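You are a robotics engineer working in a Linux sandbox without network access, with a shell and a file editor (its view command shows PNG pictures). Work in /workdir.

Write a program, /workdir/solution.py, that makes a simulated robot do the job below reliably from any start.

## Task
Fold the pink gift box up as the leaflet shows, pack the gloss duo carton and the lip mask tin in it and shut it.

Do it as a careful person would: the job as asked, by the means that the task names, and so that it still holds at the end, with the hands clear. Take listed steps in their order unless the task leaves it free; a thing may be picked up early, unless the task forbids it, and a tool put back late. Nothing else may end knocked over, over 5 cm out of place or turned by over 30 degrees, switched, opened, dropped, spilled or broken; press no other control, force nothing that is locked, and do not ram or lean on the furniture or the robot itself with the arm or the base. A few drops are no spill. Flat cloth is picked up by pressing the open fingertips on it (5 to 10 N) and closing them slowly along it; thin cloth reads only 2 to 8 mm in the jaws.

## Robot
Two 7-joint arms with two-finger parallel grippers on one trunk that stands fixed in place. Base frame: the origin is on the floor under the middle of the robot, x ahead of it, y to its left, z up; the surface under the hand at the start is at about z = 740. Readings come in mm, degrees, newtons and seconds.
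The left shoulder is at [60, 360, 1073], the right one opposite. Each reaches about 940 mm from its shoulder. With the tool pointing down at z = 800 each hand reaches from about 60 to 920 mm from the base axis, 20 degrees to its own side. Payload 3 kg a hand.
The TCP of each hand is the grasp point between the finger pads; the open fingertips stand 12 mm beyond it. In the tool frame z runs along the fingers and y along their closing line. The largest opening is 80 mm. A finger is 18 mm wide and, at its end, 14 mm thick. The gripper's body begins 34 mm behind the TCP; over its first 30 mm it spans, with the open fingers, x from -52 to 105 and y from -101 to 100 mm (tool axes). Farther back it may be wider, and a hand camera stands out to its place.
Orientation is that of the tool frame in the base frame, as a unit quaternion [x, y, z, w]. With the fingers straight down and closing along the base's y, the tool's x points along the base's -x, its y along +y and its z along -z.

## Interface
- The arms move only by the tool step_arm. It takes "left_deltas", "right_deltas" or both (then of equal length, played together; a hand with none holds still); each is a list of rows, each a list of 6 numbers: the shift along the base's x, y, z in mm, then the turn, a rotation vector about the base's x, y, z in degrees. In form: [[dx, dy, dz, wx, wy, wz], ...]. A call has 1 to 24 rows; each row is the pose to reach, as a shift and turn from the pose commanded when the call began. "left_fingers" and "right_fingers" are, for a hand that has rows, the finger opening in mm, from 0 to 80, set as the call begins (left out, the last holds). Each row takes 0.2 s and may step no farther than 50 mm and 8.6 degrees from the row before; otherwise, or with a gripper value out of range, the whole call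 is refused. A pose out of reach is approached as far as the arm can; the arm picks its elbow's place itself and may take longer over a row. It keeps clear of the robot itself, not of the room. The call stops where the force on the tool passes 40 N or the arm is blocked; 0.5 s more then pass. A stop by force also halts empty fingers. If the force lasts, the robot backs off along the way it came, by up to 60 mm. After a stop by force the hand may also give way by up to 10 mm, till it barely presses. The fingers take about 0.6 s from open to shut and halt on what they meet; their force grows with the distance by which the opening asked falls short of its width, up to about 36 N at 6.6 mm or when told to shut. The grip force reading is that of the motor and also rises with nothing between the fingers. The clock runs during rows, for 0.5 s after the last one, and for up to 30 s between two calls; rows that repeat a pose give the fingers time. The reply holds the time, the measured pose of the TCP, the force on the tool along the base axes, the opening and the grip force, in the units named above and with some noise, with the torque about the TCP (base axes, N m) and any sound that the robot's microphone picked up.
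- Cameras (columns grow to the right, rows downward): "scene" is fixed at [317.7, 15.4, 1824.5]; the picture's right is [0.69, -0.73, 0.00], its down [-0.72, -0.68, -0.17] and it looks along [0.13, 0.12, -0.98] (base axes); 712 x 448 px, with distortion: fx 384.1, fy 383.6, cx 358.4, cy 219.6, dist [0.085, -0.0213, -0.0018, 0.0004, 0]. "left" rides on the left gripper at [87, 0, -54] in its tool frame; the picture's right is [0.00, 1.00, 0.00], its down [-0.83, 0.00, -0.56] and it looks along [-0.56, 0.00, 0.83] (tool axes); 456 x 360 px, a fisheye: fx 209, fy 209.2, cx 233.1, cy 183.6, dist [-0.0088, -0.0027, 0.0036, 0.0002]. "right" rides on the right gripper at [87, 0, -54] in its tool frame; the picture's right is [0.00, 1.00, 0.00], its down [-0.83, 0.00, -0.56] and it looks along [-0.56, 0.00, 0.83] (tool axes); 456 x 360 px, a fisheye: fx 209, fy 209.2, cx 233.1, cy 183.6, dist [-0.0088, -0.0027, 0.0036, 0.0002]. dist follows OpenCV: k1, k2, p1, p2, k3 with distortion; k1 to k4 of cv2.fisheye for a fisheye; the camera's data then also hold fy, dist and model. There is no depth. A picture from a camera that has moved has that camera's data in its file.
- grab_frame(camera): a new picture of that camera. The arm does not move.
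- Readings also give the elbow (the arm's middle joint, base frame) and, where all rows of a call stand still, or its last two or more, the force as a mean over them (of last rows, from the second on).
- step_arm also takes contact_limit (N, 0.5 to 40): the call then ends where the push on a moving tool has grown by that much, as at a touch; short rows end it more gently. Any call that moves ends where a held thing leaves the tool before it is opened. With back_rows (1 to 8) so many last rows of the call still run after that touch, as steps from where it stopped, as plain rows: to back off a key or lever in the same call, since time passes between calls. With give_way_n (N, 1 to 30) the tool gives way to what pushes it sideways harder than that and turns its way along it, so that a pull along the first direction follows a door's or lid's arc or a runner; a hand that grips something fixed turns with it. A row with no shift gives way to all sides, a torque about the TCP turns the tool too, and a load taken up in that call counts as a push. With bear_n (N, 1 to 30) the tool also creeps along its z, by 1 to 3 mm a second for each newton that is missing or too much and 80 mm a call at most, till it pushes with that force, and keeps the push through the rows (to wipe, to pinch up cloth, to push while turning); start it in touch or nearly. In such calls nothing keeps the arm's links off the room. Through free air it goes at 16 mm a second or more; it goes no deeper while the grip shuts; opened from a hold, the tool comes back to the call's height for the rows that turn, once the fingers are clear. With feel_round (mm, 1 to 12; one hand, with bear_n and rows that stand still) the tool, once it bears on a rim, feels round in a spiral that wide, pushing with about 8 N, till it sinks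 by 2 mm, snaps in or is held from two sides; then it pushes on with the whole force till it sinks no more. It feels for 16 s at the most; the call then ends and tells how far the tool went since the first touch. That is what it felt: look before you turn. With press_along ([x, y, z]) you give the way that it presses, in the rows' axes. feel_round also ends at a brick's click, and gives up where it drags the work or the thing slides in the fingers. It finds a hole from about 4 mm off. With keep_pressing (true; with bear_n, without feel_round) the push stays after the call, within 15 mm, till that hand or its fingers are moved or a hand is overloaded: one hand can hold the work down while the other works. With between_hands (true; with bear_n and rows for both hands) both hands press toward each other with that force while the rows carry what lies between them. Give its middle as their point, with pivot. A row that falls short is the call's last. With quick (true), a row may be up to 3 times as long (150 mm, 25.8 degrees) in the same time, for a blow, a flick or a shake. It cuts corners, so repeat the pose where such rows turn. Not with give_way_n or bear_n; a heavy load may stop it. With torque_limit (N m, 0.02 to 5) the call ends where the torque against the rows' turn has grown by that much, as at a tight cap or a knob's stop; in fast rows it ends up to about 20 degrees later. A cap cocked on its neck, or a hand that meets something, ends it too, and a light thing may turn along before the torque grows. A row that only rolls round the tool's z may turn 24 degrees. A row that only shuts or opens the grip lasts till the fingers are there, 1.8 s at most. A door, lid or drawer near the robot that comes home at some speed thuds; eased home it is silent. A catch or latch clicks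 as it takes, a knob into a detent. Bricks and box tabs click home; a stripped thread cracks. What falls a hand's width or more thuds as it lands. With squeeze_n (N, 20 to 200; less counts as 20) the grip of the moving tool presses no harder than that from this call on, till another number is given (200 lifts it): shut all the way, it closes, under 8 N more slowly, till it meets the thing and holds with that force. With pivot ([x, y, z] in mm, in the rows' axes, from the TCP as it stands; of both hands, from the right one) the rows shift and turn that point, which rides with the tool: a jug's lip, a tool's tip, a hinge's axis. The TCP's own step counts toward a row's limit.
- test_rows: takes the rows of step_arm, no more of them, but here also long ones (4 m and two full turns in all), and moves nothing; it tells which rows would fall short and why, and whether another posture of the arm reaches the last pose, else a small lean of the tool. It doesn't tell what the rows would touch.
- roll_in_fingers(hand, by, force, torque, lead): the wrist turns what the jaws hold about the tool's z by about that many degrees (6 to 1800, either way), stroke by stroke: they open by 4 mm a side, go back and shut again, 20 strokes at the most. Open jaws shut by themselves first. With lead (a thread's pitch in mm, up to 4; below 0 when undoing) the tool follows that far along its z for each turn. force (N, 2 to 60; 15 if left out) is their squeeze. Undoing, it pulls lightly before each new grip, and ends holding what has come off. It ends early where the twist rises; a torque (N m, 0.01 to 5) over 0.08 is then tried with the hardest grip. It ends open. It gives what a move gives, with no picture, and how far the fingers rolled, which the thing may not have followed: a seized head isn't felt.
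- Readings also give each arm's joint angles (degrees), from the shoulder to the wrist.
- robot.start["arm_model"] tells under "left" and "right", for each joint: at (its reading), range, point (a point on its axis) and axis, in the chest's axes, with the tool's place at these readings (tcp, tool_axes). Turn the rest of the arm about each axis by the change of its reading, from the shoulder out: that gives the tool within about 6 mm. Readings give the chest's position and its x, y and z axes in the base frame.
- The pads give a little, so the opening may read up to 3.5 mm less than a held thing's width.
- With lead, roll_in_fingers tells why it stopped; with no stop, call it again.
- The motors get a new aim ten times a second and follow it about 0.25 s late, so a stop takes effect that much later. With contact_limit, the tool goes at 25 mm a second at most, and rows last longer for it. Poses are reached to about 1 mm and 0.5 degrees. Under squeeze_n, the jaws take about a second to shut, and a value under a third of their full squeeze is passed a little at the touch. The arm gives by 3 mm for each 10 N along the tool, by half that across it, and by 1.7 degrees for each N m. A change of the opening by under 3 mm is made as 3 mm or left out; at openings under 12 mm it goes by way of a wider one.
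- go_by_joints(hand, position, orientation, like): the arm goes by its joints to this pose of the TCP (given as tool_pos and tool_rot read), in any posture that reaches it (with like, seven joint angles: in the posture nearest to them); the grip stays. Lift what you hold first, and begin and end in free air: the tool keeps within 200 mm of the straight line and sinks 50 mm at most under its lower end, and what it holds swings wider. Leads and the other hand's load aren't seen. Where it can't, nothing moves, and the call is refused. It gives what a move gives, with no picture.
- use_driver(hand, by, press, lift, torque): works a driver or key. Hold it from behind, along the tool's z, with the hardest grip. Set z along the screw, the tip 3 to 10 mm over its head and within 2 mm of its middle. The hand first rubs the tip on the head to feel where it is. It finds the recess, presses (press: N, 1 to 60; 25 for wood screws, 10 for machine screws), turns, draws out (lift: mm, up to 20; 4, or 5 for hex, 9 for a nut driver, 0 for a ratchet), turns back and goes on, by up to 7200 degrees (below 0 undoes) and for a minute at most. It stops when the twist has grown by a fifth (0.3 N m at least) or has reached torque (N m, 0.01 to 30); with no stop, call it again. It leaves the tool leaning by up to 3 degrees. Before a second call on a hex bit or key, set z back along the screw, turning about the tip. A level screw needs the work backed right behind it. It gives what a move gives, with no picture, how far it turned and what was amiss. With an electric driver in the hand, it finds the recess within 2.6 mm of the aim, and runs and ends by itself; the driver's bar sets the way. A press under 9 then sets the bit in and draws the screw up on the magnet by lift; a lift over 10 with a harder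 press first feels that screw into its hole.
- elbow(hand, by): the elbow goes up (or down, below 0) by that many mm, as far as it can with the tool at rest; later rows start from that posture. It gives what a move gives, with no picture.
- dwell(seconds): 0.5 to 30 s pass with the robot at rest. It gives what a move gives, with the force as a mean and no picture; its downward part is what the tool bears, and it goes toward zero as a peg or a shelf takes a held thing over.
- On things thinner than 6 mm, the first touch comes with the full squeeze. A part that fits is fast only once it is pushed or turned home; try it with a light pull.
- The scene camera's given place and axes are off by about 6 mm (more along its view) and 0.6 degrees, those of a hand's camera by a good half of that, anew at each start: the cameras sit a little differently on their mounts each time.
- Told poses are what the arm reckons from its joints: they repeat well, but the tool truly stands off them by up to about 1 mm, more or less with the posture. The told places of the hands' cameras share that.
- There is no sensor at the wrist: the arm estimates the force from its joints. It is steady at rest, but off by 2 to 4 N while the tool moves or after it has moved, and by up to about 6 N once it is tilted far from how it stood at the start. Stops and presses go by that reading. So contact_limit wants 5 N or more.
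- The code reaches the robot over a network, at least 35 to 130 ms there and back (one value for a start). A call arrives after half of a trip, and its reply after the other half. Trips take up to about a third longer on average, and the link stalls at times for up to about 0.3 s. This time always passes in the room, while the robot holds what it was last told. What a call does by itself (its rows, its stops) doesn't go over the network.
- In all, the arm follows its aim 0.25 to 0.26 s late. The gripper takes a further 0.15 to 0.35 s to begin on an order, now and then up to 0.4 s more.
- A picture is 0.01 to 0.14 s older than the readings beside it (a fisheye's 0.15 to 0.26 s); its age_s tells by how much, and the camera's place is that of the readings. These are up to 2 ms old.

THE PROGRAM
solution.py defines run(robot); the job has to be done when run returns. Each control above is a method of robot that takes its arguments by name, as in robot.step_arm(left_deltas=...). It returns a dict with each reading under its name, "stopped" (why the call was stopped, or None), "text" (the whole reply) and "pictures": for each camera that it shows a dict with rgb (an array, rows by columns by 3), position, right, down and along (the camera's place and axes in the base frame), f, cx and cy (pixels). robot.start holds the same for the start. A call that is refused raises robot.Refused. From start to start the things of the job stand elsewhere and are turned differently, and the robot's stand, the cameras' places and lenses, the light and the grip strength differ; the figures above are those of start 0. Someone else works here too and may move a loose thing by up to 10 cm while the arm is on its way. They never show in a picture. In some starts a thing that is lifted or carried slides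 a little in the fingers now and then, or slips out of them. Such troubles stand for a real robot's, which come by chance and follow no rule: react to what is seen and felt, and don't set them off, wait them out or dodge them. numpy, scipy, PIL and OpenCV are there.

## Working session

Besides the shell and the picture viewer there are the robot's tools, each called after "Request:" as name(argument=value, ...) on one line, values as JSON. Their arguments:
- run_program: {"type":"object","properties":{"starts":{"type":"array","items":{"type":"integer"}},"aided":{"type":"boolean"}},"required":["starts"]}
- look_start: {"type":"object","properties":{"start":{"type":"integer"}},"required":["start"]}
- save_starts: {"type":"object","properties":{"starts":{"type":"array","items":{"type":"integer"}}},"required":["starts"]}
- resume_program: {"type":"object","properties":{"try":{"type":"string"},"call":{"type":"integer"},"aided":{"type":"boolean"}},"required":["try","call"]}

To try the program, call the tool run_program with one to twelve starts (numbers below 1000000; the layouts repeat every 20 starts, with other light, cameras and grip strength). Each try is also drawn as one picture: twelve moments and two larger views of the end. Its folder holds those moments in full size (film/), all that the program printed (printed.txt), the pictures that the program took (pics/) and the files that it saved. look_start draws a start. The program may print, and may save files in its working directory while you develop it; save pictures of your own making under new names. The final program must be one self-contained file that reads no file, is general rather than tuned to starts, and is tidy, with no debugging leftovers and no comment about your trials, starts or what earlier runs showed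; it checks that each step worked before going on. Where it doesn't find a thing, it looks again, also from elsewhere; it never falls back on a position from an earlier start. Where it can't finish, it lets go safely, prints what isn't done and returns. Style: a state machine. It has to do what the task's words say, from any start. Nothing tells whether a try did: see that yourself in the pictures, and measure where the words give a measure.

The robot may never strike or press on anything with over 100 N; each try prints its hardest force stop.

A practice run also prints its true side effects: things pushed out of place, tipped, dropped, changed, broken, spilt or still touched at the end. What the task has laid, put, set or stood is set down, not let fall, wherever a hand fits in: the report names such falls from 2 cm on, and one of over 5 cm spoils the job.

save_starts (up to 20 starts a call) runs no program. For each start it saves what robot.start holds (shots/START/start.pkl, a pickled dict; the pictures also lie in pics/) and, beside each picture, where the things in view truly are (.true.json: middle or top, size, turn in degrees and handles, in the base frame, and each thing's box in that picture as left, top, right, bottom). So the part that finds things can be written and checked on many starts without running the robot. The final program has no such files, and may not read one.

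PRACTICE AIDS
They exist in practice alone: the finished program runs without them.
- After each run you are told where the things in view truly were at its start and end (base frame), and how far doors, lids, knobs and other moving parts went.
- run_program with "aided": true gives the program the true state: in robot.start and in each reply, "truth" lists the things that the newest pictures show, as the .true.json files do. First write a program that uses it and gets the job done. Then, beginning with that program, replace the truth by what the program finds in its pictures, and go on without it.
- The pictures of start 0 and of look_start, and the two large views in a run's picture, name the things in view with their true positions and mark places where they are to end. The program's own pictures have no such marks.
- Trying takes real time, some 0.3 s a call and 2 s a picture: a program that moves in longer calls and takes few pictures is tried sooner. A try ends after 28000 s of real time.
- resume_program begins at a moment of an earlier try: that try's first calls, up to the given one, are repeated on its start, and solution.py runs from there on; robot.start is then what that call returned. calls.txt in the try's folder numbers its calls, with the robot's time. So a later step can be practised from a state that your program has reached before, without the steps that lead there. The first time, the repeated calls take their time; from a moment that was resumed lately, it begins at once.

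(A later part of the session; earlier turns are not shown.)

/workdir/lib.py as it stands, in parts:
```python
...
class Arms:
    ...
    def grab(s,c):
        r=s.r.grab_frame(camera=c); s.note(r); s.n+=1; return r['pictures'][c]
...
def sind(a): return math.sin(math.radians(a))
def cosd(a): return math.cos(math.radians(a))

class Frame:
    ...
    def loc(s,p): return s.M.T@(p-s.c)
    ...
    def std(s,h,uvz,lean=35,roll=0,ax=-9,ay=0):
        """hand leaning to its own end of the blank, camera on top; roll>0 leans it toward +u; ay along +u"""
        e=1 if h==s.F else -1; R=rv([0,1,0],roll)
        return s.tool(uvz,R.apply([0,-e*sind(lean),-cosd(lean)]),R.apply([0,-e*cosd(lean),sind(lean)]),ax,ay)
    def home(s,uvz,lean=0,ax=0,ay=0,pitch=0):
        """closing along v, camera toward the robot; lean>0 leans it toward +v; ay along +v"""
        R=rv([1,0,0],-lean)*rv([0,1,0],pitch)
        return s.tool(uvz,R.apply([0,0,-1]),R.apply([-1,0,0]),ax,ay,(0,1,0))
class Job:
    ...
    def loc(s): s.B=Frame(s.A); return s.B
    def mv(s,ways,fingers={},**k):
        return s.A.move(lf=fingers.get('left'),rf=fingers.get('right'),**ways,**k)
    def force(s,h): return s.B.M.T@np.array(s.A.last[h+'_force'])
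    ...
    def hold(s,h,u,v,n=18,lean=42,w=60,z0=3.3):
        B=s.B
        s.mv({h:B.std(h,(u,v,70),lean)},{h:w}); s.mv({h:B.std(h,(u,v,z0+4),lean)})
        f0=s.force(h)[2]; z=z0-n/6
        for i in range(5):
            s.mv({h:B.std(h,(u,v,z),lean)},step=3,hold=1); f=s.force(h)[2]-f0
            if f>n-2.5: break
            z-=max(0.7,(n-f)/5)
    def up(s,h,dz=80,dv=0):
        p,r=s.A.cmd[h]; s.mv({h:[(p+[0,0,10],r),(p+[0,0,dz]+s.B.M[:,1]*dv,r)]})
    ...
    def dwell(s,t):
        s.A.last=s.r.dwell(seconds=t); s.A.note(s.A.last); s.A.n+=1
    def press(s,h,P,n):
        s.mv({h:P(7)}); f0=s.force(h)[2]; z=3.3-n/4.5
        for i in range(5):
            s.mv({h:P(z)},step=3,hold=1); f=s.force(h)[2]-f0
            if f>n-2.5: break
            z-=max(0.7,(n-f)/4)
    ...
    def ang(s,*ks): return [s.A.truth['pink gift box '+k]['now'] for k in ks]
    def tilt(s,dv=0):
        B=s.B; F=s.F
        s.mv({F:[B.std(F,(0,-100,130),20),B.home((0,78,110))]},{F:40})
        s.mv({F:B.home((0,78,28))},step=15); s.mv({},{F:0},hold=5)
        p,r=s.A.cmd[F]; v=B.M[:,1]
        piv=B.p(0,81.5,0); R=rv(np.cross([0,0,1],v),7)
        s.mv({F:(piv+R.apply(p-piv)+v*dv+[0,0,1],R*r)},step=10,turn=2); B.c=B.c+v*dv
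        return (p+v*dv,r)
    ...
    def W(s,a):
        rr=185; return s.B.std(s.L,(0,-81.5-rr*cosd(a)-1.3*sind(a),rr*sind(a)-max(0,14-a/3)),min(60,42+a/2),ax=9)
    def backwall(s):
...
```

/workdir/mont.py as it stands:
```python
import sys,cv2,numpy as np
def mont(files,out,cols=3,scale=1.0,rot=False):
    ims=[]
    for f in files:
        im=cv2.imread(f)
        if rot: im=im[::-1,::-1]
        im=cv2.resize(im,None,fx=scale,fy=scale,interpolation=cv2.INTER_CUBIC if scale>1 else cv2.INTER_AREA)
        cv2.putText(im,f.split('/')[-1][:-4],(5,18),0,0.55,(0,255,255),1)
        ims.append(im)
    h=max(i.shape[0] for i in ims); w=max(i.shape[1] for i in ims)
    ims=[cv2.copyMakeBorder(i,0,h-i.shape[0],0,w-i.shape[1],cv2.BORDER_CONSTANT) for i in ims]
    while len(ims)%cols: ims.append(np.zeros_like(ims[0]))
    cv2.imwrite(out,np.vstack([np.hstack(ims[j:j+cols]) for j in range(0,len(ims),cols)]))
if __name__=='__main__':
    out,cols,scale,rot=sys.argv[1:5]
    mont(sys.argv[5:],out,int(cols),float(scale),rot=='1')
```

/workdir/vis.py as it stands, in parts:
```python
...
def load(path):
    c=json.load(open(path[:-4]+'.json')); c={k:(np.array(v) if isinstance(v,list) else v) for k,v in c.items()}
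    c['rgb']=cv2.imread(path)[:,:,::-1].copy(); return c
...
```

Request:
resume_program(try="043_start0", call=214, aided=true)

```text
start 0: the program ran to its end; ended at 457 s after 30 calls; force stops 0; side effects: gift box lid is still touched; picture: runs/044_start0/film.png
truly, at the start (base frame, mm): pink gift box middle [541.0, 72.0, 741.0], turned 180.0 degrees; gloss duo carton middle [520.0, 392.0, 749.0], turned 59.0 degrees; pink gift box inside top [541.0, 70.0, 743.0], turned 180.0 degrees; lip mask tin middle [532.0, -317.0, 749.0], turned -88.0 degrees; pink gift box left lid wing middle [645.0, -135.0, 741.0], turned to 0.0 degrees (shut 90.0, open 0.0); pink gift box lid flap middle [541.0, -226.0, 741.0], turned to 0.0 degrees (shut 90.0, open 0.0); pink gift box lid middle [541.0, -132.0, 741.0], turned to 0.0 degrees (shut 90.0, open 0.0); pink gift box left back ear middle [655.0, -32.0, 741.0], turned to 0.0 degrees (shut 90.0, open 0.0); pink gift box back wall middle [541.0, -33.0, 741.0], turned to -0.0 degrees (shut 90.0, open 0.0); pink gift box inner wall middle [541.0, 227.0, 741.0], turned to 0.0 degrees (shut 90.0, open 0.0); pink gift box wall top middle [541.0, 202.0, 741.0], turned to -0.0 degrees (shut 90.0, open 0.0); pink gift box right lid wing middle [437.0, -134.0, 741.0], turned to 0.0 degrees (shut 90.0, open 0.0); pink gift box front wall middle [541.0, 176.0, 741.0], turned to -0.0 degrees (shut 90.0, open 0.0); pink gift box left front ear middle [655.0, 178.0, 741.0], turned to -0.0 degrees (shut 90.0, open 0.0); pink gift box left side middle [655.0, 72.0, 741.0], turned to 0.0 degrees (shut 90.0, open 0.0); pink gift box right back ear middle [427.0, -32.0, 741.0], turned to 0.0 degrees (shut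 90.0, open 0.0)
truly, at the end (base frame, mm): pink gift box middle [554.0, 169.0, 741.0], turned -175.0 degrees; gloss duo carton middle [520.0, 392.0, 749.0], turned 59.0 degrees; pink gift box inside top [554.0, 168.0, 743.0], turned -175.0 degrees; lip mask tin middle [532.0, -317.0, 749.0], turned -88.0 degrees; pink gift box lid flap middle [558.0, 118.0, 922.0], turned to 94.8 degrees (shut 90.0, open 0.0); pink gift box wall top middle [548.0, 247.0, 786.0], turned to 91.3 degrees (shut 90.0, open 0.0); pink gift box lid middle [561.0, 82.0, 853.0], turned to 47.4 degrees (shut 90.0, open 0.0); pink gift box front wall middle [547.0, 251.0, 764.0], turned to 89.3 degrees (shut 90.0, open 0.0); pink gift box inner wall middle [548.0, 244.0, 764.0], turned to 87.8 degrees (shut 90.0, open 0.0); pink gift box left lid wing middle [645.0, 106.0, 852.0], turned to 94.3 degrees (shut 90.0, open 0.0); pink gift box right lid wing middle [475.0, 92.0, 852.0], turned to 94.7 degrees (shut 90.0, open 0.0); pink gift box back wall middle [562.0, 76.0, 760.0], turned to 56.7 degrees (shut 90.0, open 0.0); pink gift box left side middle [646.0, 177.0, 764.0], turned to 89.3 degrees (shut 90.0, open 0.0); pink gift box right side middle [463.0, 162.0, 764.0], turned to 89.3 degrees (shut 90.0, open 0.0); pink gift box left back ear middle [627.0, 95.0, 764.0], turned to 86.9 degrees (shut 90.0, open 0.0); pink gift box right back ear middle [495.0, 85.0, 764.0], turned to 88.8 degrees (shut 90.0, open 0.0)
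truly, parts that move: pink gift box left lid wing turns from 90 (shut) to 0 (open) degrees: 0 at the start, 0 to 162.5 on the way, 94.3 at the end; pink gift box lid flap turns from 90 (shut) to 0 (open) degrees: 0 at the start, 0 to 161.9 on the way, 94.8 at the end; pink gift box lid turns from 90 (shut) to 0 (open) degrees: 0 at the start, -0.5 to 76.1 on the way, 47.4 at the end; pink gift box left back ear turns from 90 (shut) to 0 (open) degrees: 0 at the start, 0 to 90.1 on the way, 86.9 at the end; pink gift box back wall turns from 90 (shut) to 0 (open) degrees: -0 at the start, -1.4 to 90.6 on the way, 56.7 at the end; pink gift box inner wall turns from 90 (shut) to 0 (open) degrees: 0 at the start, 0 to 98.8 on the way, 87.8 at the end; pink gift box wall top turns from 90 (shut) to 0 (open) degrees: -0 at the start, -0 to 91.3 on the way, 91.3 at the end; pink gift box right lid wing turns from 90 (shut) to 0 (open) degrees: 0 at the start, 0 to 163.3 on the way, 94.7 at the end
8 b50 [90.6, 47.3, 94.7, 94.3, 94.8, 89.4, 88.9, 88.9] 1 [557.0, 143.0, 743.0] [-1.7  1.2 16.4] [ 3.3 -1.5  0.4]
10 Foff [90.5, 44.6, 94.7, 94.3, 94.7, 89.4, 88.9, 88.9] 0 [556.0, 152.0, 741.0] [ 1.3 -0.   3. ] [ 0.1 -0.5  2.2]
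12 b60 [90.5, 56.4, 94.7, 94.3, 94.7, 89.4, 88.9, 88.9] 0 [554.0, 156.0, 741.0] [1.5 0.2 3. ] [1.3 0.2 1.8]
14 b68 [90.5, 64.6, 94.7, 94.3, 94.7, 89.4, 88.9, 88.9] 0 [553.0, 159.0, 741.0] [1.3 0.2 2.7] [ 1.8 -0.8  0.6]
16 b74 [90.5, 71.7, 94.7, 94.3, 94.7, 89.4, 88.9, 88.9] 0 [553.0, 160.0, 741.0] [1.2 0.1 2.8] [ 2.9 -0.5  2.5]
18 b78 [90.5, 75.8, 94.8, 94.3, 94.7, 89.4, 88.9, 88.9] 0 [553.0, 161.0, 741.0] [1.2 0.1 2.7] [0.9 0.8 2.6]
20 b82 [90.3, 76.1, 94.5, 94.3, 94.7, 89.3, 88.9, 88.9] 0 [554.0, 162.0, 741.0] [ 1.4 -0.1  2.7] [ 0.3 -1.8 15.5]
  # 21 ["stopped in row 3 (right hand): the force on the tool changed by as much as was asked; the commanded pose now lies on the row's line, as far along as the tool got"]
STOP stopped in row 3 (right hand): the force on the tool changed by as much as was asked; the commanded pose now lies on the row's line, as far along as the tool got
22 b86 [90.5, 76.0, 94.8, 94.3, 94.7, 89.3, 89.2, 89.2] 0 [555.0, 163.0, 741.0] [0.9 0.3 2.5] [-0.6 -2.1  4. ]
24 held [90.5, 76.0, 94.8, 94.3, 94.7, 89.3, 89.2, 89.2] 0 [555.0, 163.0, 741.0] [0.9 0.2 2.5] [-0.3 -1.7  4. ]
26 off [56.7, 47.4, 94.8, 94.3, 94.7, 89.3, 89.3, 89.3] 0 [554.0, 169.0, 741.0] [ 0.5 -0.1  2.2] [ 1.5 -1.8  0.8]
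28 later [56.7, 47.4, 94.8, 94.3, 94.7, 89.3, 89.3, 89.3] 0 [554.0, 169.0, 741.0] [ 0.5 -0.   2.1] [ 1.5 -1.7  0.9]
```

```bash
cd /workdir; cat > solution.py <<'EOF'
import sys, os
sys.path.insert(0,'/workdir')
from lib import *
def run(robot):
    J=Job(robot); F,L=J.F,J.L
    J.A.grab('scene'); B=J.loc()
    T=J.A.truth
    def rep(t):
        J.A.grab(F); print(J.A.n,t,J.ang('back wall','lid','lid flap','left lid wing','right lid wing','front wall','wall top'),T['pink gift box']['tilt'],T['pink gift box']['centre'],J.force(F),J.force(L))
    H=lambda z:B.std(F,(0,80,46+z-2.6),65,ax=-9)
    J.mv({F:[B.std(F,(0,110,130),30),H(40)]},{F:60}); J.press(F,H,14)
    J.mv({L:[J.W(a) for a in range(22,96,8)]},step=15,hold=1)
    def C(b,d=115):
        lean=55-b/3; o=1.3+9*abs(sind(lean-90+b))
        return B.std(L,(0,-81.5+d*sind(b)-o*cosd(b),45.5+d*cosd(b)+o*sind(b)),lean,ax=0)
    J.mv({L:[C(x) for x in list(range(12,67,6))+[70]]},step=10,hold=1); rep('b70')
    G=lambda v,z:B.std(F,(0,v,z),65,ax=9)
    J.mv({F:[G(84,80),G(62,80)]},step=5); rep('guide')
    J.mv({L:C(82),F:G(68,62)},step=4); rep('b82')
    J.mv({F:[G(100,66),B.std(F,(0,100,30),60,ax=9)]},step=10); rep('Foff')
    for b in (86,89,91,92):
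        J.mv({L:C(b)},step=5,hold=1,contact_limit=20); rep(f'b{b}')
        if J.A.last['stopped']: break
    J.dwell(5); rep('held')
    J.up(L,100,-100); rep('off'); J.dwell(10); rep('later'); J.A.grab('scene'); J.A.grab(L)
EOF
```

```text
(no output)
```

Request:
resume_program(try="043_start0", call=214, aided=true)

```text
start 0: the program ran to its end; ended at 460 s after 30 calls; force stops 0; side effects: gift box lid is still touched; picture: runs/045_start0/film.png
truly, at the start (base frame, mm): pink gift box middle [541.0, 72.0, 741.0], turned 180.0 degrees; gloss duo carton middle [520.0, 392.0, 749.0], turned 59.0 degrees; pink gift box inside top [541.0, 70.0, 743.0], turned 180.0 degrees; lip mask tin middle [532.0, -317.0, 749.0], turned -88.0 degrees; pink gift box left lid wing middle [645.0, -135.0, 741.0], turned to 0.0 degrees (shut 90.0, open 0.0); pink gift box lid flap middle [541.0, -226.0, 741.0], turned to 0.0 degrees (shut 90.0, open 0.0); pink gift box lid middle [541.0, -132.0, 741.0], turned to 0.0 degrees (shut 90.0, open 0.0); pink gift box left back ear middle [655.0, -32.0, 741.0], turned to 0.0 degrees (shut 90.0, open 0.0); pink gift box back wall middle [541.0, -33.0, 741.0], turned to -0.0 degrees (shut 90.0, open 0.0); pink gift box inner wall middle [541.0, 227.0, 741.0], turned to 0.0 degrees (shut 90.0, open 0.0); pink gift box wall top middle [541.0, 202.0, 741.0], turned to -0.0 degrees (shut 90.0, open 0.0); pink gift box right lid wing middle [437.0, -134.0, 741.0], turned to 0.0 degrees (shut 90.0, open 0.0); pink gift box front wall middle [541.0, 176.0, 741.0], turned to -0.0 degrees (shut 90.0, open 0.0); pink gift box left front ear middle [655.0, 178.0, 741.0], turned to -0.0 degrees (shut 90.0, open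 0.0); pink gift box left side middle [655.0, 72.0, 741.0], turned to 0.0 degrees (shut 90.0, open 0.0); pink gift box right back ear middle [427.0, -32.0, 741.0], turned to 0.0 degrees (shut 90.0, open 0.0)
truly, at the end (base frame, mm): pink gift box middle [557.0, 137.0, 741.0], turned -175.0 degrees; pink gift box inside top [557.0, 135.0, 743.0], turned -175.0 degrees; lip mask tin middle [532.0, -317.0, 749.0], turned -88.0 degrees; pink gift box front wall middle [550.0, 219.0, 764.0], turned to 89.4 degrees (shut 90.0, open 0.0); pink gift box lid flap middle [559.0, 115.0, 907.0], turned to 94.5 degrees (shut 90.0, open 0.0); pink gift box wall top middle [550.0, 215.0, 787.0], turned to 83.9 degrees (shut 90.0, open 0.0); pink gift box inner wall middle [551.0, 212.0, 765.0], turned to 95.2 degrees (shut 90.0, open 0.0); pink gift box lid middle [564.0, 66.0, 848.0], turned to 59.5 degrees (shut 90.0, open 0.0); pink gift box right lid wing middle [477.0, 75.0, 843.0], turned to 94.7 degrees (shut 90.0, open 0.0); pink gift box left lid wing middle [648.0, 90.0, 843.0], turned to 94.3 degrees (shut 90.0, open 0.0); pink gift box back wall middle [566.0, 44.0, 761.0], turned to 57.2 degrees (shut 90.0, open 0.0); pink gift box right back ear middle [498.0, 52.0, 764.0], turned to 88.1 degrees (shut 90.0, open 0.0); pink gift box left back ear middle [630.0, 64.0, 764.0], turned to 87.0 degrees (shut 90.0, open 0.0); pink gift box left side middle [649.0, 145.0, 764.0], turned to 89.4 degrees (shut 90.0, open 0.0); pink gift box right side middle [466.0, 129.0, 764.0], turned to 89.4 degrees (shut 90.0, open 0.0); gift box leaflet middle [922.0, 109.0, 873.0], turned -103.0 degrees
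truly, parts that move: pink gift box left lid wing turns from 90 (shut) to 0 (open) degrees: 0 at the start, 0 to 94.3 on the way, 94.3 at the end; pink gift box lid flap turns from 90 (shut) to 0 (open) degrees: 0 at the start, 0 to 110.9 on the way, 94.5 at the end; pink gift box lid turns from 90 (shut) to 0 (open) degrees: 0 at the start, 0 to 92 on the way, 59.5 at the end; pink gift box left back ear turns from 90 (shut) to 0 (open) degrees: 0 at the start, 0 to 90 on the way, 87 at the end; pink gift box back wall turns from 90 (shut) to 0 (open) degrees: -0 at the start, -0 to 90.5 on the way, 57.2 at the end; pink gift box inner wall turns from 90 (shut) to 0 (open) degrees: 0 at the start, 0 to 95.8 on the way, 95.2 at the end; pink gift box wall top turns from 90 (shut) to 0 (open) degrees: -0 at the start, -0 to 83.9 on the way, 83.9 at the end; pink gift box right lid wing turns from 90 (shut) to 0 (open) degrees: 0 at the start, 0 to 94.8 on the way, 94.7 at the end
8 b70 [90.5, 70.2, 94.7, 94.3, 94.7, 90.5, 83.5] 0 [556.0, 143.0, 741.0] [ 0.9  1.7 13.4] [ 1.1 -2.7  2.8]
10 guide [90.3, 70.4, 110.9, 94.3, 94.7, 89.4, 83.6] 0 [557.0, 142.0, 741.0] [2.8 1.6 2.5] [ 0.6 -2.3  1.6]
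12 b82 [90.0, 83.1, 94.9, 94.3, 94.7, 89.4, 83.8] 0 [557.0, 140.0, 741.0] [ 1.8 -0.9  8. ] [ 2.2 -0.2  1.4]
14 Foff [90.2, 82.8, 94.9, 94.3, 94.7, 89.4, 83.8] 0 [557.0, 140.0, 741.0] [ 1.2 -0.2  2.1] [ 1.3 -0.3  1.9]
16 b86 [90.5, 86.3, 94.7, 94.3, 94.7, 89.4, 83.8] 0 [557.0, 140.0, 741.0] [ 1.2 -0.3  1.7] [ 2.  -2.8 -1.4]
18 b89 [90.5, 89.1, 94.7, 94.3, 94.7, 89.4, 83.8] 0 [557.0, 141.0, 741.0] [ 1.2 -0.3  1.7] [ 0.5 -1.1  0.7]
20 b91 [90.5, 91.2, 94.7, 94.3, 94.7, 89.4, 83.8] 0 [557.0, 141.0, 741.0] [ 1.1 -0.3  1.7] [ 0.6 -0.6  1.5]
22 b92 [90.5, 92.0, 94.6, 94.3, 94.7, 89.4, 83.8] 0 [558.0, 141.0, 741.0] [ 1.1 -0.3  1.8] [ 2.1 -1.6  2.6]
24 held [90.5, 92.0, 94.6, 94.3, 94.7, 89.4, 83.8] 0 [557.0, 141.0, 741.0] [ 1.1 -0.3  1.8] [ 1.9 -1.8  2.9]
26 off [57.1, 59.5, 94.5, 94.3, 94.7, 89.4, 83.8] 0 [557.0, 137.0, 741.0] [1.4 0.1 1.3] [ 0.9 -0.3 -0.8]
28 later [57.2, 59.5, 94.5, 94.3, 94.7, 89.4, 83.9] 0 [557.0, 137.0, 741.0] [1.2 0.3 1.3] [ 2.  -0.4 -0.7]
```

```bash
cd /workdir; cat >> lib.py <<'EOF'
    def flap3(s,top=105):
        B=s.B; F,L=s.F,s.L
        back=s.tilt(60)
        N=lambda vv,z,lean:B.std(L,(-30,vv,z),lean,ax=9)
        s.mv({L:[N(-330,80,42),N(-330,15,42)]},{L:0},step=25); s.mv({L:N(-304,14,42)},step=8)
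        s.mv({F:back},step=10,turn=2); s.mv({},{F:40},hold=4); s.up(F)
        s.mv({F:B.std(F,(45,-100,110),30)})
        s.hold(F,45,-195,lean=30,w=0,n=18); s.A.grab(F); B=s.loc()
        T=lambda a,r=26:N(-280-r*cosd(a)-2.5*sind(a),r*sind(a),42)
        s.mv({L:[T(a) for a in np.linspace(60,top,5)]},step=5,turn=4); s.dwell(4)
        s.mv({L:[N(-305,26,42),N(-320,80,42)]},step=8)
        s.up(F)
    def C(s,b,d=130):
        lean=62-b/3; o=1.3+9*abs(sind(lean-90+b))
        return s.B.std(s.L,(0,-81.5+d*sind(b)-o*cosd(b),45.5+d*cosd(b)+o*sind(b)),lean,ax=0)
    def closeA(s):
        B=s.B; F,L=s.F,s.L
        H=lambda z:B.std(F,(0,80,46+z-2.6),65,ax=-9)
        s.mv({F:[B.std(F,(0,110,130),30),H(40)]},{F:60}); s.press(F,H,14)
        s.mv({L:[s.W(a) for a in range(22,96,8)]+[s.C(x) for x in range(12,67,6)]},step=15); s.dwell(3)
        s.mv({L:[s.C(x) for x in (50,35,20,5,-10)]+[B.std(L,(0,-170,200),30)]},step=20)
EOF
cat > solution.py <<'EOF'
import sys, os
sys.path.insert(0,'/workdir')
from lib import *
def run(robot):
    J=Job(robot); F,L=J.F,J.L
    J.A.grab('scene'); J.A.grab(F); B=J.loc()
    T=J.A.truth
    J.rep=lambda t,*n:print(J.A.n,t,J.ang('back wall','lid','lid flap','left lid wing','right lid wing'),T['pink gift box']['tilt'],T['pink gift box']['centre'],J.force(F),J.force(L))
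    J.flap3(); J.A.grab('scene'); B=J.loc(); J.rep('flap')
    J.backwall(); J.A.grab('scene'); B=J.loc(); J.rep('back')
    J.closeA(); J.A.grab(F); J.A.grab('scene'); J.rep('A')
EOF
```

```text
(no output)
```

Request:
resume_program(try="043_start0", call=180, aided=true)

```text
start 0: the program ran to its end; ended at 430 s after 49 calls; force stops 0; side effects: gift box roll is still touched; picture: runs/046_start0/film.png
truly, at the start (base frame, mm): pink gift box middle [541.0, 72.0, 741.0], turned 180.0 degrees; gloss duo carton middle [520.0, 392.0, 749.0], turned 59.0 degrees; pink gift box inside top [541.0, 70.0, 743.0], turned 180.0 degrees; lip mask tin middle [532.0, -317.0, 749.0], turned -88.0 degrees; pink gift box left lid wing middle [645.0, -135.0, 741.0], turned to 0.0 degrees (shut 90.0, open 0.0); pink gift box lid flap middle [541.0, -226.0, 741.0], turned to 0.0 degrees (shut 90.0, open 0.0); pink gift box lid middle [541.0, -132.0, 741.0], turned to 0.0 degrees (shut 90.0, open 0.0); pink gift box left back ear middle [655.0, -32.0, 741.0], turned to 0.0 degrees (shut 90.0, open 0.0); pink gift box back wall middle [541.0, -33.0, 741.0], turned to -0.0 degrees (shut 90.0, open 0.0); pink gift box inner wall middle [541.0, 227.0, 741.0], turned to 0.0 degrees (shut 90.0, open 0.0); pink gift box wall top middle [541.0, 202.0, 741.0], turned to -0.0 degrees (shut 90.0, open 0.0); pink gift box right lid wing middle [437.0, -134.0, 741.0], turned to 0.0 degrees (shut 90.0, open 0.0); pink gift box front wall middle [541.0, 176.0, 741.0], turned to -0.0 degrees (shut 90.0, open 0.0); pink gift box left front ear middle [655.0, 178.0, 741.0], turned to -0.0 degrees (shut 90.0, open 0.0); pink gift box left side middle [655.0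, 72.0, 741.0], turned to 0.0 degrees (shut 90.0, open 0.0); pink gift box right back ear middle [427.0, -32.0, 741.0], turned to 0.0 degrees (shut 90.0, open 0.0)
truly, at the end (base frame, mm): pink gift box middle [558.0, 145.0, 741.0], turned -177.0 degrees; gloss duo carton middle [520.0, 392.0, 749.0], turned 59.0 degrees; pink gift box inside top [558.0, 143.0, 743.0], turned -177.0 degrees; lip mask tin middle [532.0, -317.0, 749.0], turned -88.0 degrees; pink gift box wall top middle [553.0, 223.0, 787.0], turned to 83.4 degrees (shut 90.0, open 0.0); pink gift box front wall middle [553.0, 226.0, 764.0], turned to 89.5 degrees (shut 90.0, open 0.0); pink gift box inner wall middle [553.0, 219.0, 765.0], turned to 95.6 degrees (shut 90.0, open 0.0); pink gift box lid flap middle [564.0, 33.0, 939.0], turned to 56.3 degrees (shut 90.0, open 0.0); pink gift box lid middle [564.0, 27.0, 852.0], turned to 35.1 degrees (shut 90.0, open 0.0); pink gift box left side middle [649.0, 150.0, 764.0], turned to 88.9 degrees (shut 90.0, open 0.0); pink gift box right side middle [466.0, 140.0, 764.0], turned to 88.9 degrees (shut 90.0, open 0.0); pink gift box right lid wing middle [478.0, 39.0, 857.0], turned to 94.7 degrees (shut 90.0, open 0.0); pink gift box left lid wing middle [649.0, 48.0, 857.0], turned to 94.3 degrees (shut 90.0, open 0.0); pink gift box right back ear middle [496.0, 63.0, 764.0], turned to 89.4 degrees (shut 90.0, open 0.0); pink gift box left back ear middle [629.0, 68.0, 764.0], turned to 85.8 degrees (shut 90.0, open 0.0); pink gift box back wall middle [563.0, 48.0, 759.0], turned to 49.3 degrees (shut 90.0, open 0.0)
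truly, parts that move: pink gift box left lid wing turns from 90 (shut) to 0 (open) degrees: 0 at the start, 0 to 162.5 on the way, 94.3 at the end; pink gift box lid flap turns from 90 (shut) to 0 (open) degrees: 0 at the start, 0 to 100.3 on the way, 56.3 at the end; pink gift box lid turns from 90 (shut) to 0 (open) degrees: 0 at the start, -0.5 to 65.8 on the way, 35.1 at the end; pink gift box left back ear turns from 90 (shut) to 0 (open) degrees: 0 at the start, 0 to 90.1 on the way, 85.8 at the end; pink gift box back wall turns from 90 (shut) to 0 (open) degrees: -0 at the start, -1.4 to 90.6 on the way, 49.3 at the end; pink gift box inner wall turns from 90 (shut) to 0 (open) degrees: 0 at the start, 0 to 98.8 on the way, 95.6 at the end; pink gift box wall top turns from 90 (shut) to 0 (open) degrees: -0 at the start, -0 to 83.4 on the way, 83.4 at the end; pink gift box right lid wing turns from 90 (shut) to 0 (open) degrees: 0 at the start, 0 to 163.3 on the way, 94.7 at the end
25 flap [-0.1, 0.1, 56.4, 94.4, 94.8] 0 [557.0, 145.0, 742.0] [ 0.5 -0.5  0.5] [ 0.5  0.8 -1. ]
39 back [42.0, 0.2, 56.4, 94.3, 94.8] 0 [557.0, 145.0, 741.0] [0.1 1.  0.1] [ 1.9 -0.9 -0.3]
49 A [49.3, 35.1, 56.3, 94.3, 94.7] 0 [558.0, 145.0, 741.0] [-0.3  0.6 15.5] [-1.1 -0.3 -1.7]
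```

```bash
cd /workdir; cat > solution.py <<'EOF'
import sys, os
sys.path.insert(0,'/workdir')
from lib import *
def run(robot):
    J=Job(robot); F,L=J.F,J.L
    J.A.grab('scene'); J.A.grab(F); B=J.loc()
    T=J.A.truth
    def rep(t):
        J.A.grab(F); print(J.A.n,t,J.ang('back wall','lid','lid flap','left lid wing','right lid wing','front wall','wall top'),T['pink gift box']['tilt'],T['pink gift box']['centre'],J.force(F),J.force(L))
    def S(b,extra=0):
        if b<57:
            lam=np.interp(b,[10,45,57],[55,38,41]); d=np.interp(b,[0,20,45,57],[125,115,76,71])
            o=1.3+14*max(0,sind(90-b-lam))
            return B.home((0,-81.5+d*sind(b)-o*cosd(b),45.5+d*cosd(b)+o*sind(b)),-lam,ay=40)
        n=np.array([-cosd(b),sind(b)]); rear=np.array([-84.5,33.]); gap=1.3-(rear-[-81.5,45.5])@n
        lam=90-b+math.degrees(math.asin(gap/80))
        return B.home((0,*rear),-lam,ay=-40)
    J.mv({L:[B.home((0,-170,230),-30,ay=40),B.home((0,-160,165),-55,ay=40)]},{L:80}); rep('behind')
    J.mv({L:[S(b) for b in range(0,46,5)]},step=12,hold=1); rep('b45')
    J.mv({L:[S(b) for b in (50,57,62,66)]},step=8,hold=1); rep('b66')
    G=lambda v,z,lean=58:B.std(F,(0,v,z),lean,ax=9)
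    J.mv({F:[G(76,70,65),G(108,74),G(108,108)]},step=12); J.mv({L:S(70)},step=5); rep('ready')
    def K(dr,r=24):
        o=1.3+9*abs(sind(dr-148)); return B.std(F,(0,62.3+r*sind(dr)-o*cosd(dr),97.8+r*cosd(dr)+o*sind(dr)),58,ax=0)
    J.mv({F:[K(dr) for dr in range(115,170,10)]+[G(65,76)]},step=5,hold=1); rep('tuck')
    J.mv({L:[S(75),S(79)],F:[G(66.5,65),G(68.5,64)]},step=3,hold=1); rep('b79')
    J.mv({F:[G(110,70),G(130,100)]},step=10); rep('Foff')
    for b in (85,90,93):
        J.mv({L:S(b)},step=3,hold=1); rep(f'b{b}')
    J.dwell(5); rep('held')
    p,r=J.A.cmd[L]; v=B.M[:,1]
    J.mv({L:[(p-v*6+[0,0,5],r),(p-v*30+[0,0,80],r)]},step=15); rep('off')
    for i in range(4): J.dwell(15); rep('later')
    J.A.grab('scene'); J.A.grab(L)
EOF
```

```text
(no output)
```

Request:
resume_program(try="046_start0", call=229, aided=true)

```text
start 0: the program ran to its end; ended at 527 s after 37 calls; force stops 0; side effects: none; picture: runs/047_start0/film.png
truly, at the start (base frame, mm): pink gift box middle [541.0, 72.0, 741.0], turned 180.0 degrees; gloss duo carton middle [520.0, 392.0, 749.0], turned 59.0 degrees; pink gift box inside top [541.0, 70.0, 743.0], turned 180.0 degrees; lip mask tin middle [532.0, -317.0, 749.0], turned -88.0 degrees; pink gift box left lid wing middle [645.0, -135.0, 741.0], turned to 0.0 degrees (shut 90.0, open 0.0); pink gift box lid flap middle [541.0, -226.0, 741.0], turned to 0.0 degrees (shut 90.0, open 0.0); pink gift box lid middle [541.0, -132.0, 741.0], turned to 0.0 degrees (shut 90.0, open 0.0); pink gift box left back ear middle [655.0, -32.0, 741.0], turned to 0.0 degrees (shut 90.0, open 0.0); pink gift box back wall middle [541.0, -33.0, 741.0], turned to -0.0 degrees (shut 90.0, open 0.0);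 pink gift box inner wall middle [541.0, 227.0, 741.0], turned to 0.0 degrees (shut 90.0, open 0.0); pink gift box wall top middle [541.0, 202.0, 741.0], turned to -0.0 degrees (shut 90.0, open 0.0); pink gift box right lid wing middle [437.0, -134.0, 741.0], turned to 0.0 degrees (shut 90.0, open 0.0); pink gift box front wall middle [541.0, 176.0, 741.0], turned to -0.0 degrees (shut 90.0, open 0.0); pink gift box left front ear middle [655.0, 178.0, 741.0], turned to -0.0 degrees (shut 90.0, open 0.0); pink gift box left side middle [655.0, 72.0, 741.0], turned to 0.0 degrees (shut 90.0, open 0.0); pink gift box right back ear middle [427.0, -32.0, 741.0], turned to 0.0 degrees (shut 90.0, open 0.0)
truly, at the end (base frame, mm): pink gift box middle [556.0, 147.0, 741.0], turned -177.0 degrees; gloss duo carton middle [520.0, 392.0, 749.0], turned 59.0 degrees; pink gift box inside top [556.0, 145.0, 743.0], turned -177.0 degrees; lip mask tin middle [532.0, -317.0, 749.0], turned -88.0 degrees; pink gift box wall top middle [551.0, 225.0, 787.0], turned to 85.6 degrees (shut 90.0, open 0.0); pink gift box front wall middle [551.0, 229.0, 764.0], turned to 89.4 degrees (shut 90.0, open 0.0); pink gift box inner wall middle [552.0, 222.0, 765.0], turned to 94.4 degrees (shut 90.0, open 0.0); pink gift box lid flap middle [552.0, 217.0, 762.0], turned to 83.5 degrees (shut 90.0, open 0.0); pink gift box back wall middle [561.0, 64.0, 764.0], turned to 87.4 degrees (shut 90.0, open 0.0); pink gift box lid middle [556.0, 140.0, 783.0], turned to 95.1 degrees (shut 90.0, open 0.0); pink gift box right front ear middle [489.0, 222.0, 764.0], turned to 89.6 degrees (shut 90.0, open 0.0); pink gift box right lid wing middle [471.0, 137.0, 766.0], turned to 94.2 degrees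 (shut 90.0, open 0.0); pink gift box left side middle [648.0, 152.0, 764.0], turned to 89.6 degrees (shut 90.0, open 0.0); pink gift box right side middle [465.0, 142.0, 764.0], turned to 89.6 degrees (shut 90.0, open 0.0); gift box leaflet middle [922.0, 109.0, 873.0], turned -103.0 degrees
truly, parts that move: pink gift box left lid wing turns from 90 (shut) to 0 (open) degrees: 0 at the start, 0 to 94.4 on the way, 93.8 at the end; pink gift box lid flap turns from 90 (shut) to 0 (open) degrees: 0 at the start, 0 to 100.3 on the way, 83.5 at the end; pink gift box lid turns from 90 (shut) to 0 (open) degrees: 0 at the start, -0.5 to 95.1 on the way, 95.1 at the end; pink gift box left back ear turns from 90 (shut) to 0 (open) degrees: 0 at the start, 0 to 90.9 on the way, 89.5 at the end; pink gift box back wall turns from 90 (shut) to 0 (open) degrees: -0 at the start, -1.4 to 90.6 on the way, 87.4 at the end; pink gift box inner wall turns from 90 (shut) to 0 (open) degrees: 0 at the start, 0 to 98.8 on the way, 94.4 at the end; pink gift box wall top turns from 90 (shut) to 0 (open) degrees: -0 at the start, -0 to 85.6 on the way, 85.6 at the end; pink gift box right lid wing turns from 90 (shut) to 0 (open) degrees: 0 at the start, 0 to 94.8 on the way, 94.2 at the end
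4 behind [49.3, 35.1, 56.3, 94.3, 94.7, 89.5, 83.4] 0 [558.0, 145.0, 741.0] [-1.4  1.3 16.7] [ 1.4  0.  -0.1]
6 b45 [80.0, 58.7, 56.3, 94.3, 94.7, 89.6, 83.5] 0 [558.0, 145.0, 741.0] [-0.4  0.8 15.6] [ 2.3 -2.8  0. ]
8 b66 [90.5, 66.1, 56.2, 94.3, 94.7, 89.5, 83.5] 0 [558.0, 145.0, 741.0] [ 0.   0.6 15.6] [ 2.  -2.  -0.1]
11 ready [90.5, 69.5, 56.2, 94.3, 94.7, 89.4, 83.5] 0 [557.0, 147.0, 741.0] [ 0.4 -0.9  2.1] [ 2.5 -0.5 -0.5]
13 tuck [85.8, 80.1, 85.7, 94.2, 94.6, 89.4, 83.5] 0 [557.0, 143.0, 741.0] [1.5 5.6 3.7] [ 2.8 -3.9 -0.8]
15 b79 [87.0, 83.4, 91.6, 94.1, 94.5, 89.4, 83.5] 0 [557.0, 143.0, 742.0] [ 0.9  1.9 12.9] [ 3.  -3.8  0.6]
17 Foff [86.3, 84.2, 90.7, 94.1, 94.4, 89.3, 83.6] 0 [557.0, 146.0, 741.0] [ 0.3 -0.1  2.4] [ 0.8 -1.  -1.4]
19 b85 [86.8, 88.8, 89.4, 93.9, 94.3, 89.4, 83.7] 0 [556.0, 148.0, 741.0] [ 0.5 -0.4  2. ] [ 3.2 -0.7  2.6]
21 b90 [87.2, 93.1, 85.8, 93.8, 94.2, 89.4, 85.1] 0 [556.0, 148.0, 741.0] [ 0.4 -0.4  2. ] [ 1.8 -2.3  2.2]
23 b93 [88.3, 94.1, 84.7, 93.8, 94.2, 89.4, 85.5] 0 [556.0, 148.0, 741.0] [ 0.5 -0.4  2.1] [-0.6 -2.9  3.5]
25 held [88.0, 94.5, 84.3, 93.8, 94.2, 89.4, 85.6] 0 [556.0, 148.0, 741.0] [ 0.4 -0.3  2. ] [-0.3 -3.2  3.3]
27 off [87.4, 95.1, 83.5, 93.8, 94.2, 89.4, 85.6] 0 [556.0, 147.0, 741.0] [ 0.5 -0.3  2. ] [ 0.1 -1.8  0.1]
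29 later [87.4, 95.1, 83.5, 93.8, 94.2, 89.4, 85.6] 0 [556.0, 147.0, 741.0] [ 0.5 -0.3  2. ] [-0.1 -1.5  0.9]
31 later [87.4, 95.1, 83.5, 93.8, 94.2, 89.4, 85.6] 0 [556.0, 147.0, 741.0] [ 0.5 -0.3  2.1] [ 0.  -1.6  0.9]
33 later [87.4, 95.1, 83.5, 93.8, 94.2, 89.4, 85.6] 0 [556.0, 147.0, 741.0] [ 0.6 -0.3  2. ] [-0.1 -1.6  1. ]
35 later [87.4, 95.1, 83.5, 93.8, 94.2, 89.4, 85.6] 0 [556.0, 147.0, 741.0] [ 0.6 -0.3  2.1] [-0.2 -1.6  1. ]
```

```bash
cd /workdir; p=runs/047_start0/pics; ls $p | grep png | tr '\n' ' '; f=($(ls $p/*left.png)); python mont.py tmp/m.png 3 1.0 1 ${f[3]} ${f[4]} ${f[5]} ${f[6]} ${f[7]} ${f[-1]}
```

```text
279_scene.png 280_scene.png 281_left.png 283_left.png 285_left.png 287_left.png 290_left.png 292_left.png 294_left.png 296_left.png 299_left.png 301_left.png 303_left.png 305_left.png 307_left.png 310_left.png 312_left.png 315_left.png 317_left.png 318_scene.png 319_right.png 
```

View /workdir/tmp/m.png

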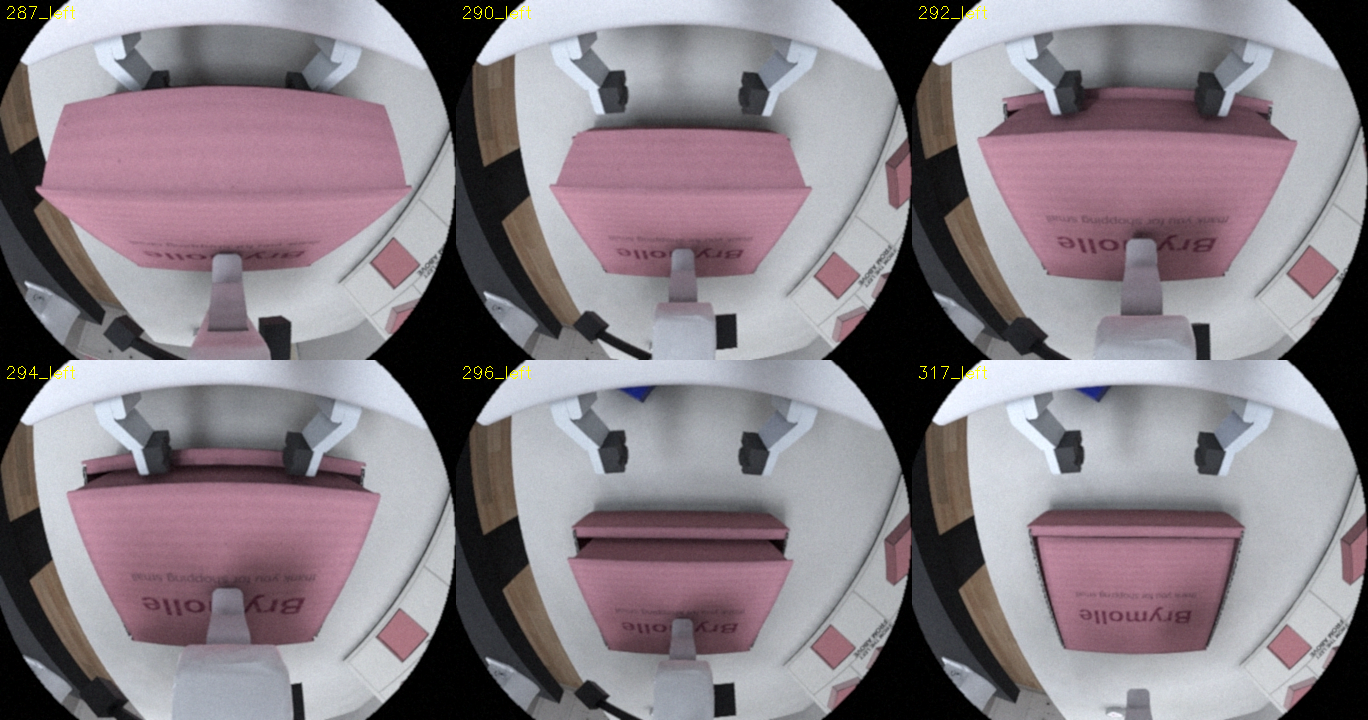

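```bash
cd /workdir; python - <<'EOF'
import json,glob,numpy as np
for s in range(20):
    T={}
    for f in glob.glob(f'shots/{s}/pics/*.true.json'):
        for t in json.load(open(f))['things']: T[t['name']]=t
    g=lambda n:(T[n]['centre'][:2],T[n].get('yaw')) if n in T else None
    b=T['pink gift box']
    other=[n for n in T if not n.startswith('pink') and n not in('gloss duo carton','lip mask tin','gift box leaflet')]
    print(s,g('pink gift box'),b['size'],b['foot_top_z'][0],'C',g('gloss duo carton'),T['gloss duo carton']['size'],'T',g('lip mask tin')[0],T['lip mask tin']['size'][0],'L',g('gift box leaflet'),other)
EOF
ls tmp | head -50; python mont.py tmp/m.png 4 0.56 0 shots/{0,1,2,3,4,5,6,7,8,9,10,11,12,13,14,15,16,17,18,19}/pics/000_scene.png
```

```text
0 ([541.0, 72.0], 180.0) [183.0, 163.0, 3.0] 740.0 C ([520.0, 392.0], 59.0) [115.0, 48.0, 19.0] T [532.0, -317.0] 52.0 L None []
1 ([539.0, 162.0], -180.0) [183.0, 163.0, 3.0] 740.0 C ([461.0, 460.0], -98.0) [115.0, 48.0, 19.0] T [531.0, -241.0] 52.0 L None []
2 ([534.0, 218.0], 156.0) [183.0, 163.0, 3.0] 740.0 C ([549.0, 522.0], -50.0) [115.0, 48.0, 19.0] T [487.0, -191.0] 52.0 L ([812.0, 153.0], -96.0) []
3 ([526.0, -78.0], -18.0) [183.0, 163.0, 3.0] 740.0 C ([588.0, 311.0], 159.0) [115.0, 48.0, 19.0] T [579.0, -392.0] 52.0 L ([894.0, 74.0], -83.0) []
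4 ([461.0, 20.0], 175.0) [183.0, 163.0, 3.0] 740.0 C ([407.0, 338.0], 87.0) [115.0, 48.0, 19.0] T [455.0, -369.0] 52.0 L None []
5 ([474.0, 166.0], 179.0) [183.0, 163.0, 3.0] 740.0 C ([440.0, 441.0], -19.0) [115.0, 48.0, 19.0] T [425.0, -233.0] 52.0 L None []
6 ([612.0, -71.0], 28.0) [183.0, 163.0, 3.0] 740.0 C ([612.0, 358.0], 161.0) [115.0, 48.0, 19.0] T [535.0, -373.0] 52.0 L None []
7 ([613.0, -3.0], -13.0) [183.0, 163.0, 3.0] 740.0 C ([491.0, 360.0], -19.0) [115.0, 48.0, 19.0] T [583.0, -324.0] 52.0 L None []
8 ([497.0, -68.0], 146.0) [183.0, 163.0, 3.0] 740.0 C ([466.0, 305.0], -9.0) [115.0, 48.0, 19.0] T [434.0, -423.0] 52.0 L ([826.0, -31.0], -74.0) []
9 ([502.0, 143.0], 157.0) [183.0, 163.0, 3.0] 740.0 C ([547.0, 485.0], -95.0) [115.0, 48.0, 19.0] T [482.0, -210.0] 52.0 L None []
10 ([497.0, 185.0], 153.0) [183.0, 163.0, 3.0] 740.0 C ([506.0, 521.0], -37.0) [115.0, 48.0, 19.0] T [451.0, -177.0] 52.0 L ([804.0, 152.0], -85.0) []
11 ([500.0, 187.0], 169.0) [183.0, 163.0, 3.0] 740.0 C ([528.0, 467.0], 160.0) [115.0, 48.0, 19.0] T [512.0, -273.0] 52.0 L None []
12 ([505.0, 116.0], -163.0) [183.0, 163.0, 3.0] 740.0 C ([535.0, 415.0], -82.0) [115.0, 48.0, 19.0] T [521.0, -297.0] 52.0 L ([819.0, 32.0], -90.0) []
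13 ([504.0, 50.0], -179.0) [183.0, 163.0, 3.0] 740.0 C ([447.0, 317.0], -33.0) [115.0, 48.0, 19.0] T [417.0, -308.0] 52.0 L ([782.0, 11.0], -102.0) []
14 ([618.0, 93.0], -150.0) [183.0, 163.0, 3.0] 740.0 C ([650.0, 458.0], -35.0) [115.0, 48.0, 19.0] T [584.0, -234.0] 52.0 L None []
15 ([426.0, 130.0], -170.0) [183.0, 163.0, 3.0] 740.0 C ([495.0, 460.0], 48.0) [115.0, 48.0, 19.0] T [441.0, -269.0] 52.0 L ([746.0, 128.0], -81.0) []
16 ([577.0, 88.0], -170.0) [183.0, 163.0, 3.0] 740.0 C ([533.0, 395.0], -150.0) [115.0, 48.0, 19.0] T [514.0, -310.0] 52.0 L None []
17 ([470.0, 123.0], 160.0) [183.0, 163.0, 3.0] 740.0 C ([439.0, 413.0], -153.0) [115.0, 48.0, 19.0] T [412.0, -236.0] 52.0 L None []
18 ([507.0, 179.0], -174.0) [183.0, 163.0, 3.0] 740.0 C ([354.0, 443.0], 29.0) [115.0, 48.0, 19.0] T [431.0, -209.0] 52.0 L None []
19 ([612.0, 60.0], 154.0) [183.0, 163.0, 3.0] 740.0 C ([640.0, 357.0], 89.0) [115.0, 48.0, 19.0] T [625.0, -298.0] 52.0 L None []
a.png
b.png
m.png
sc0.png
sc12.png
sc18.png
sc6.png
```

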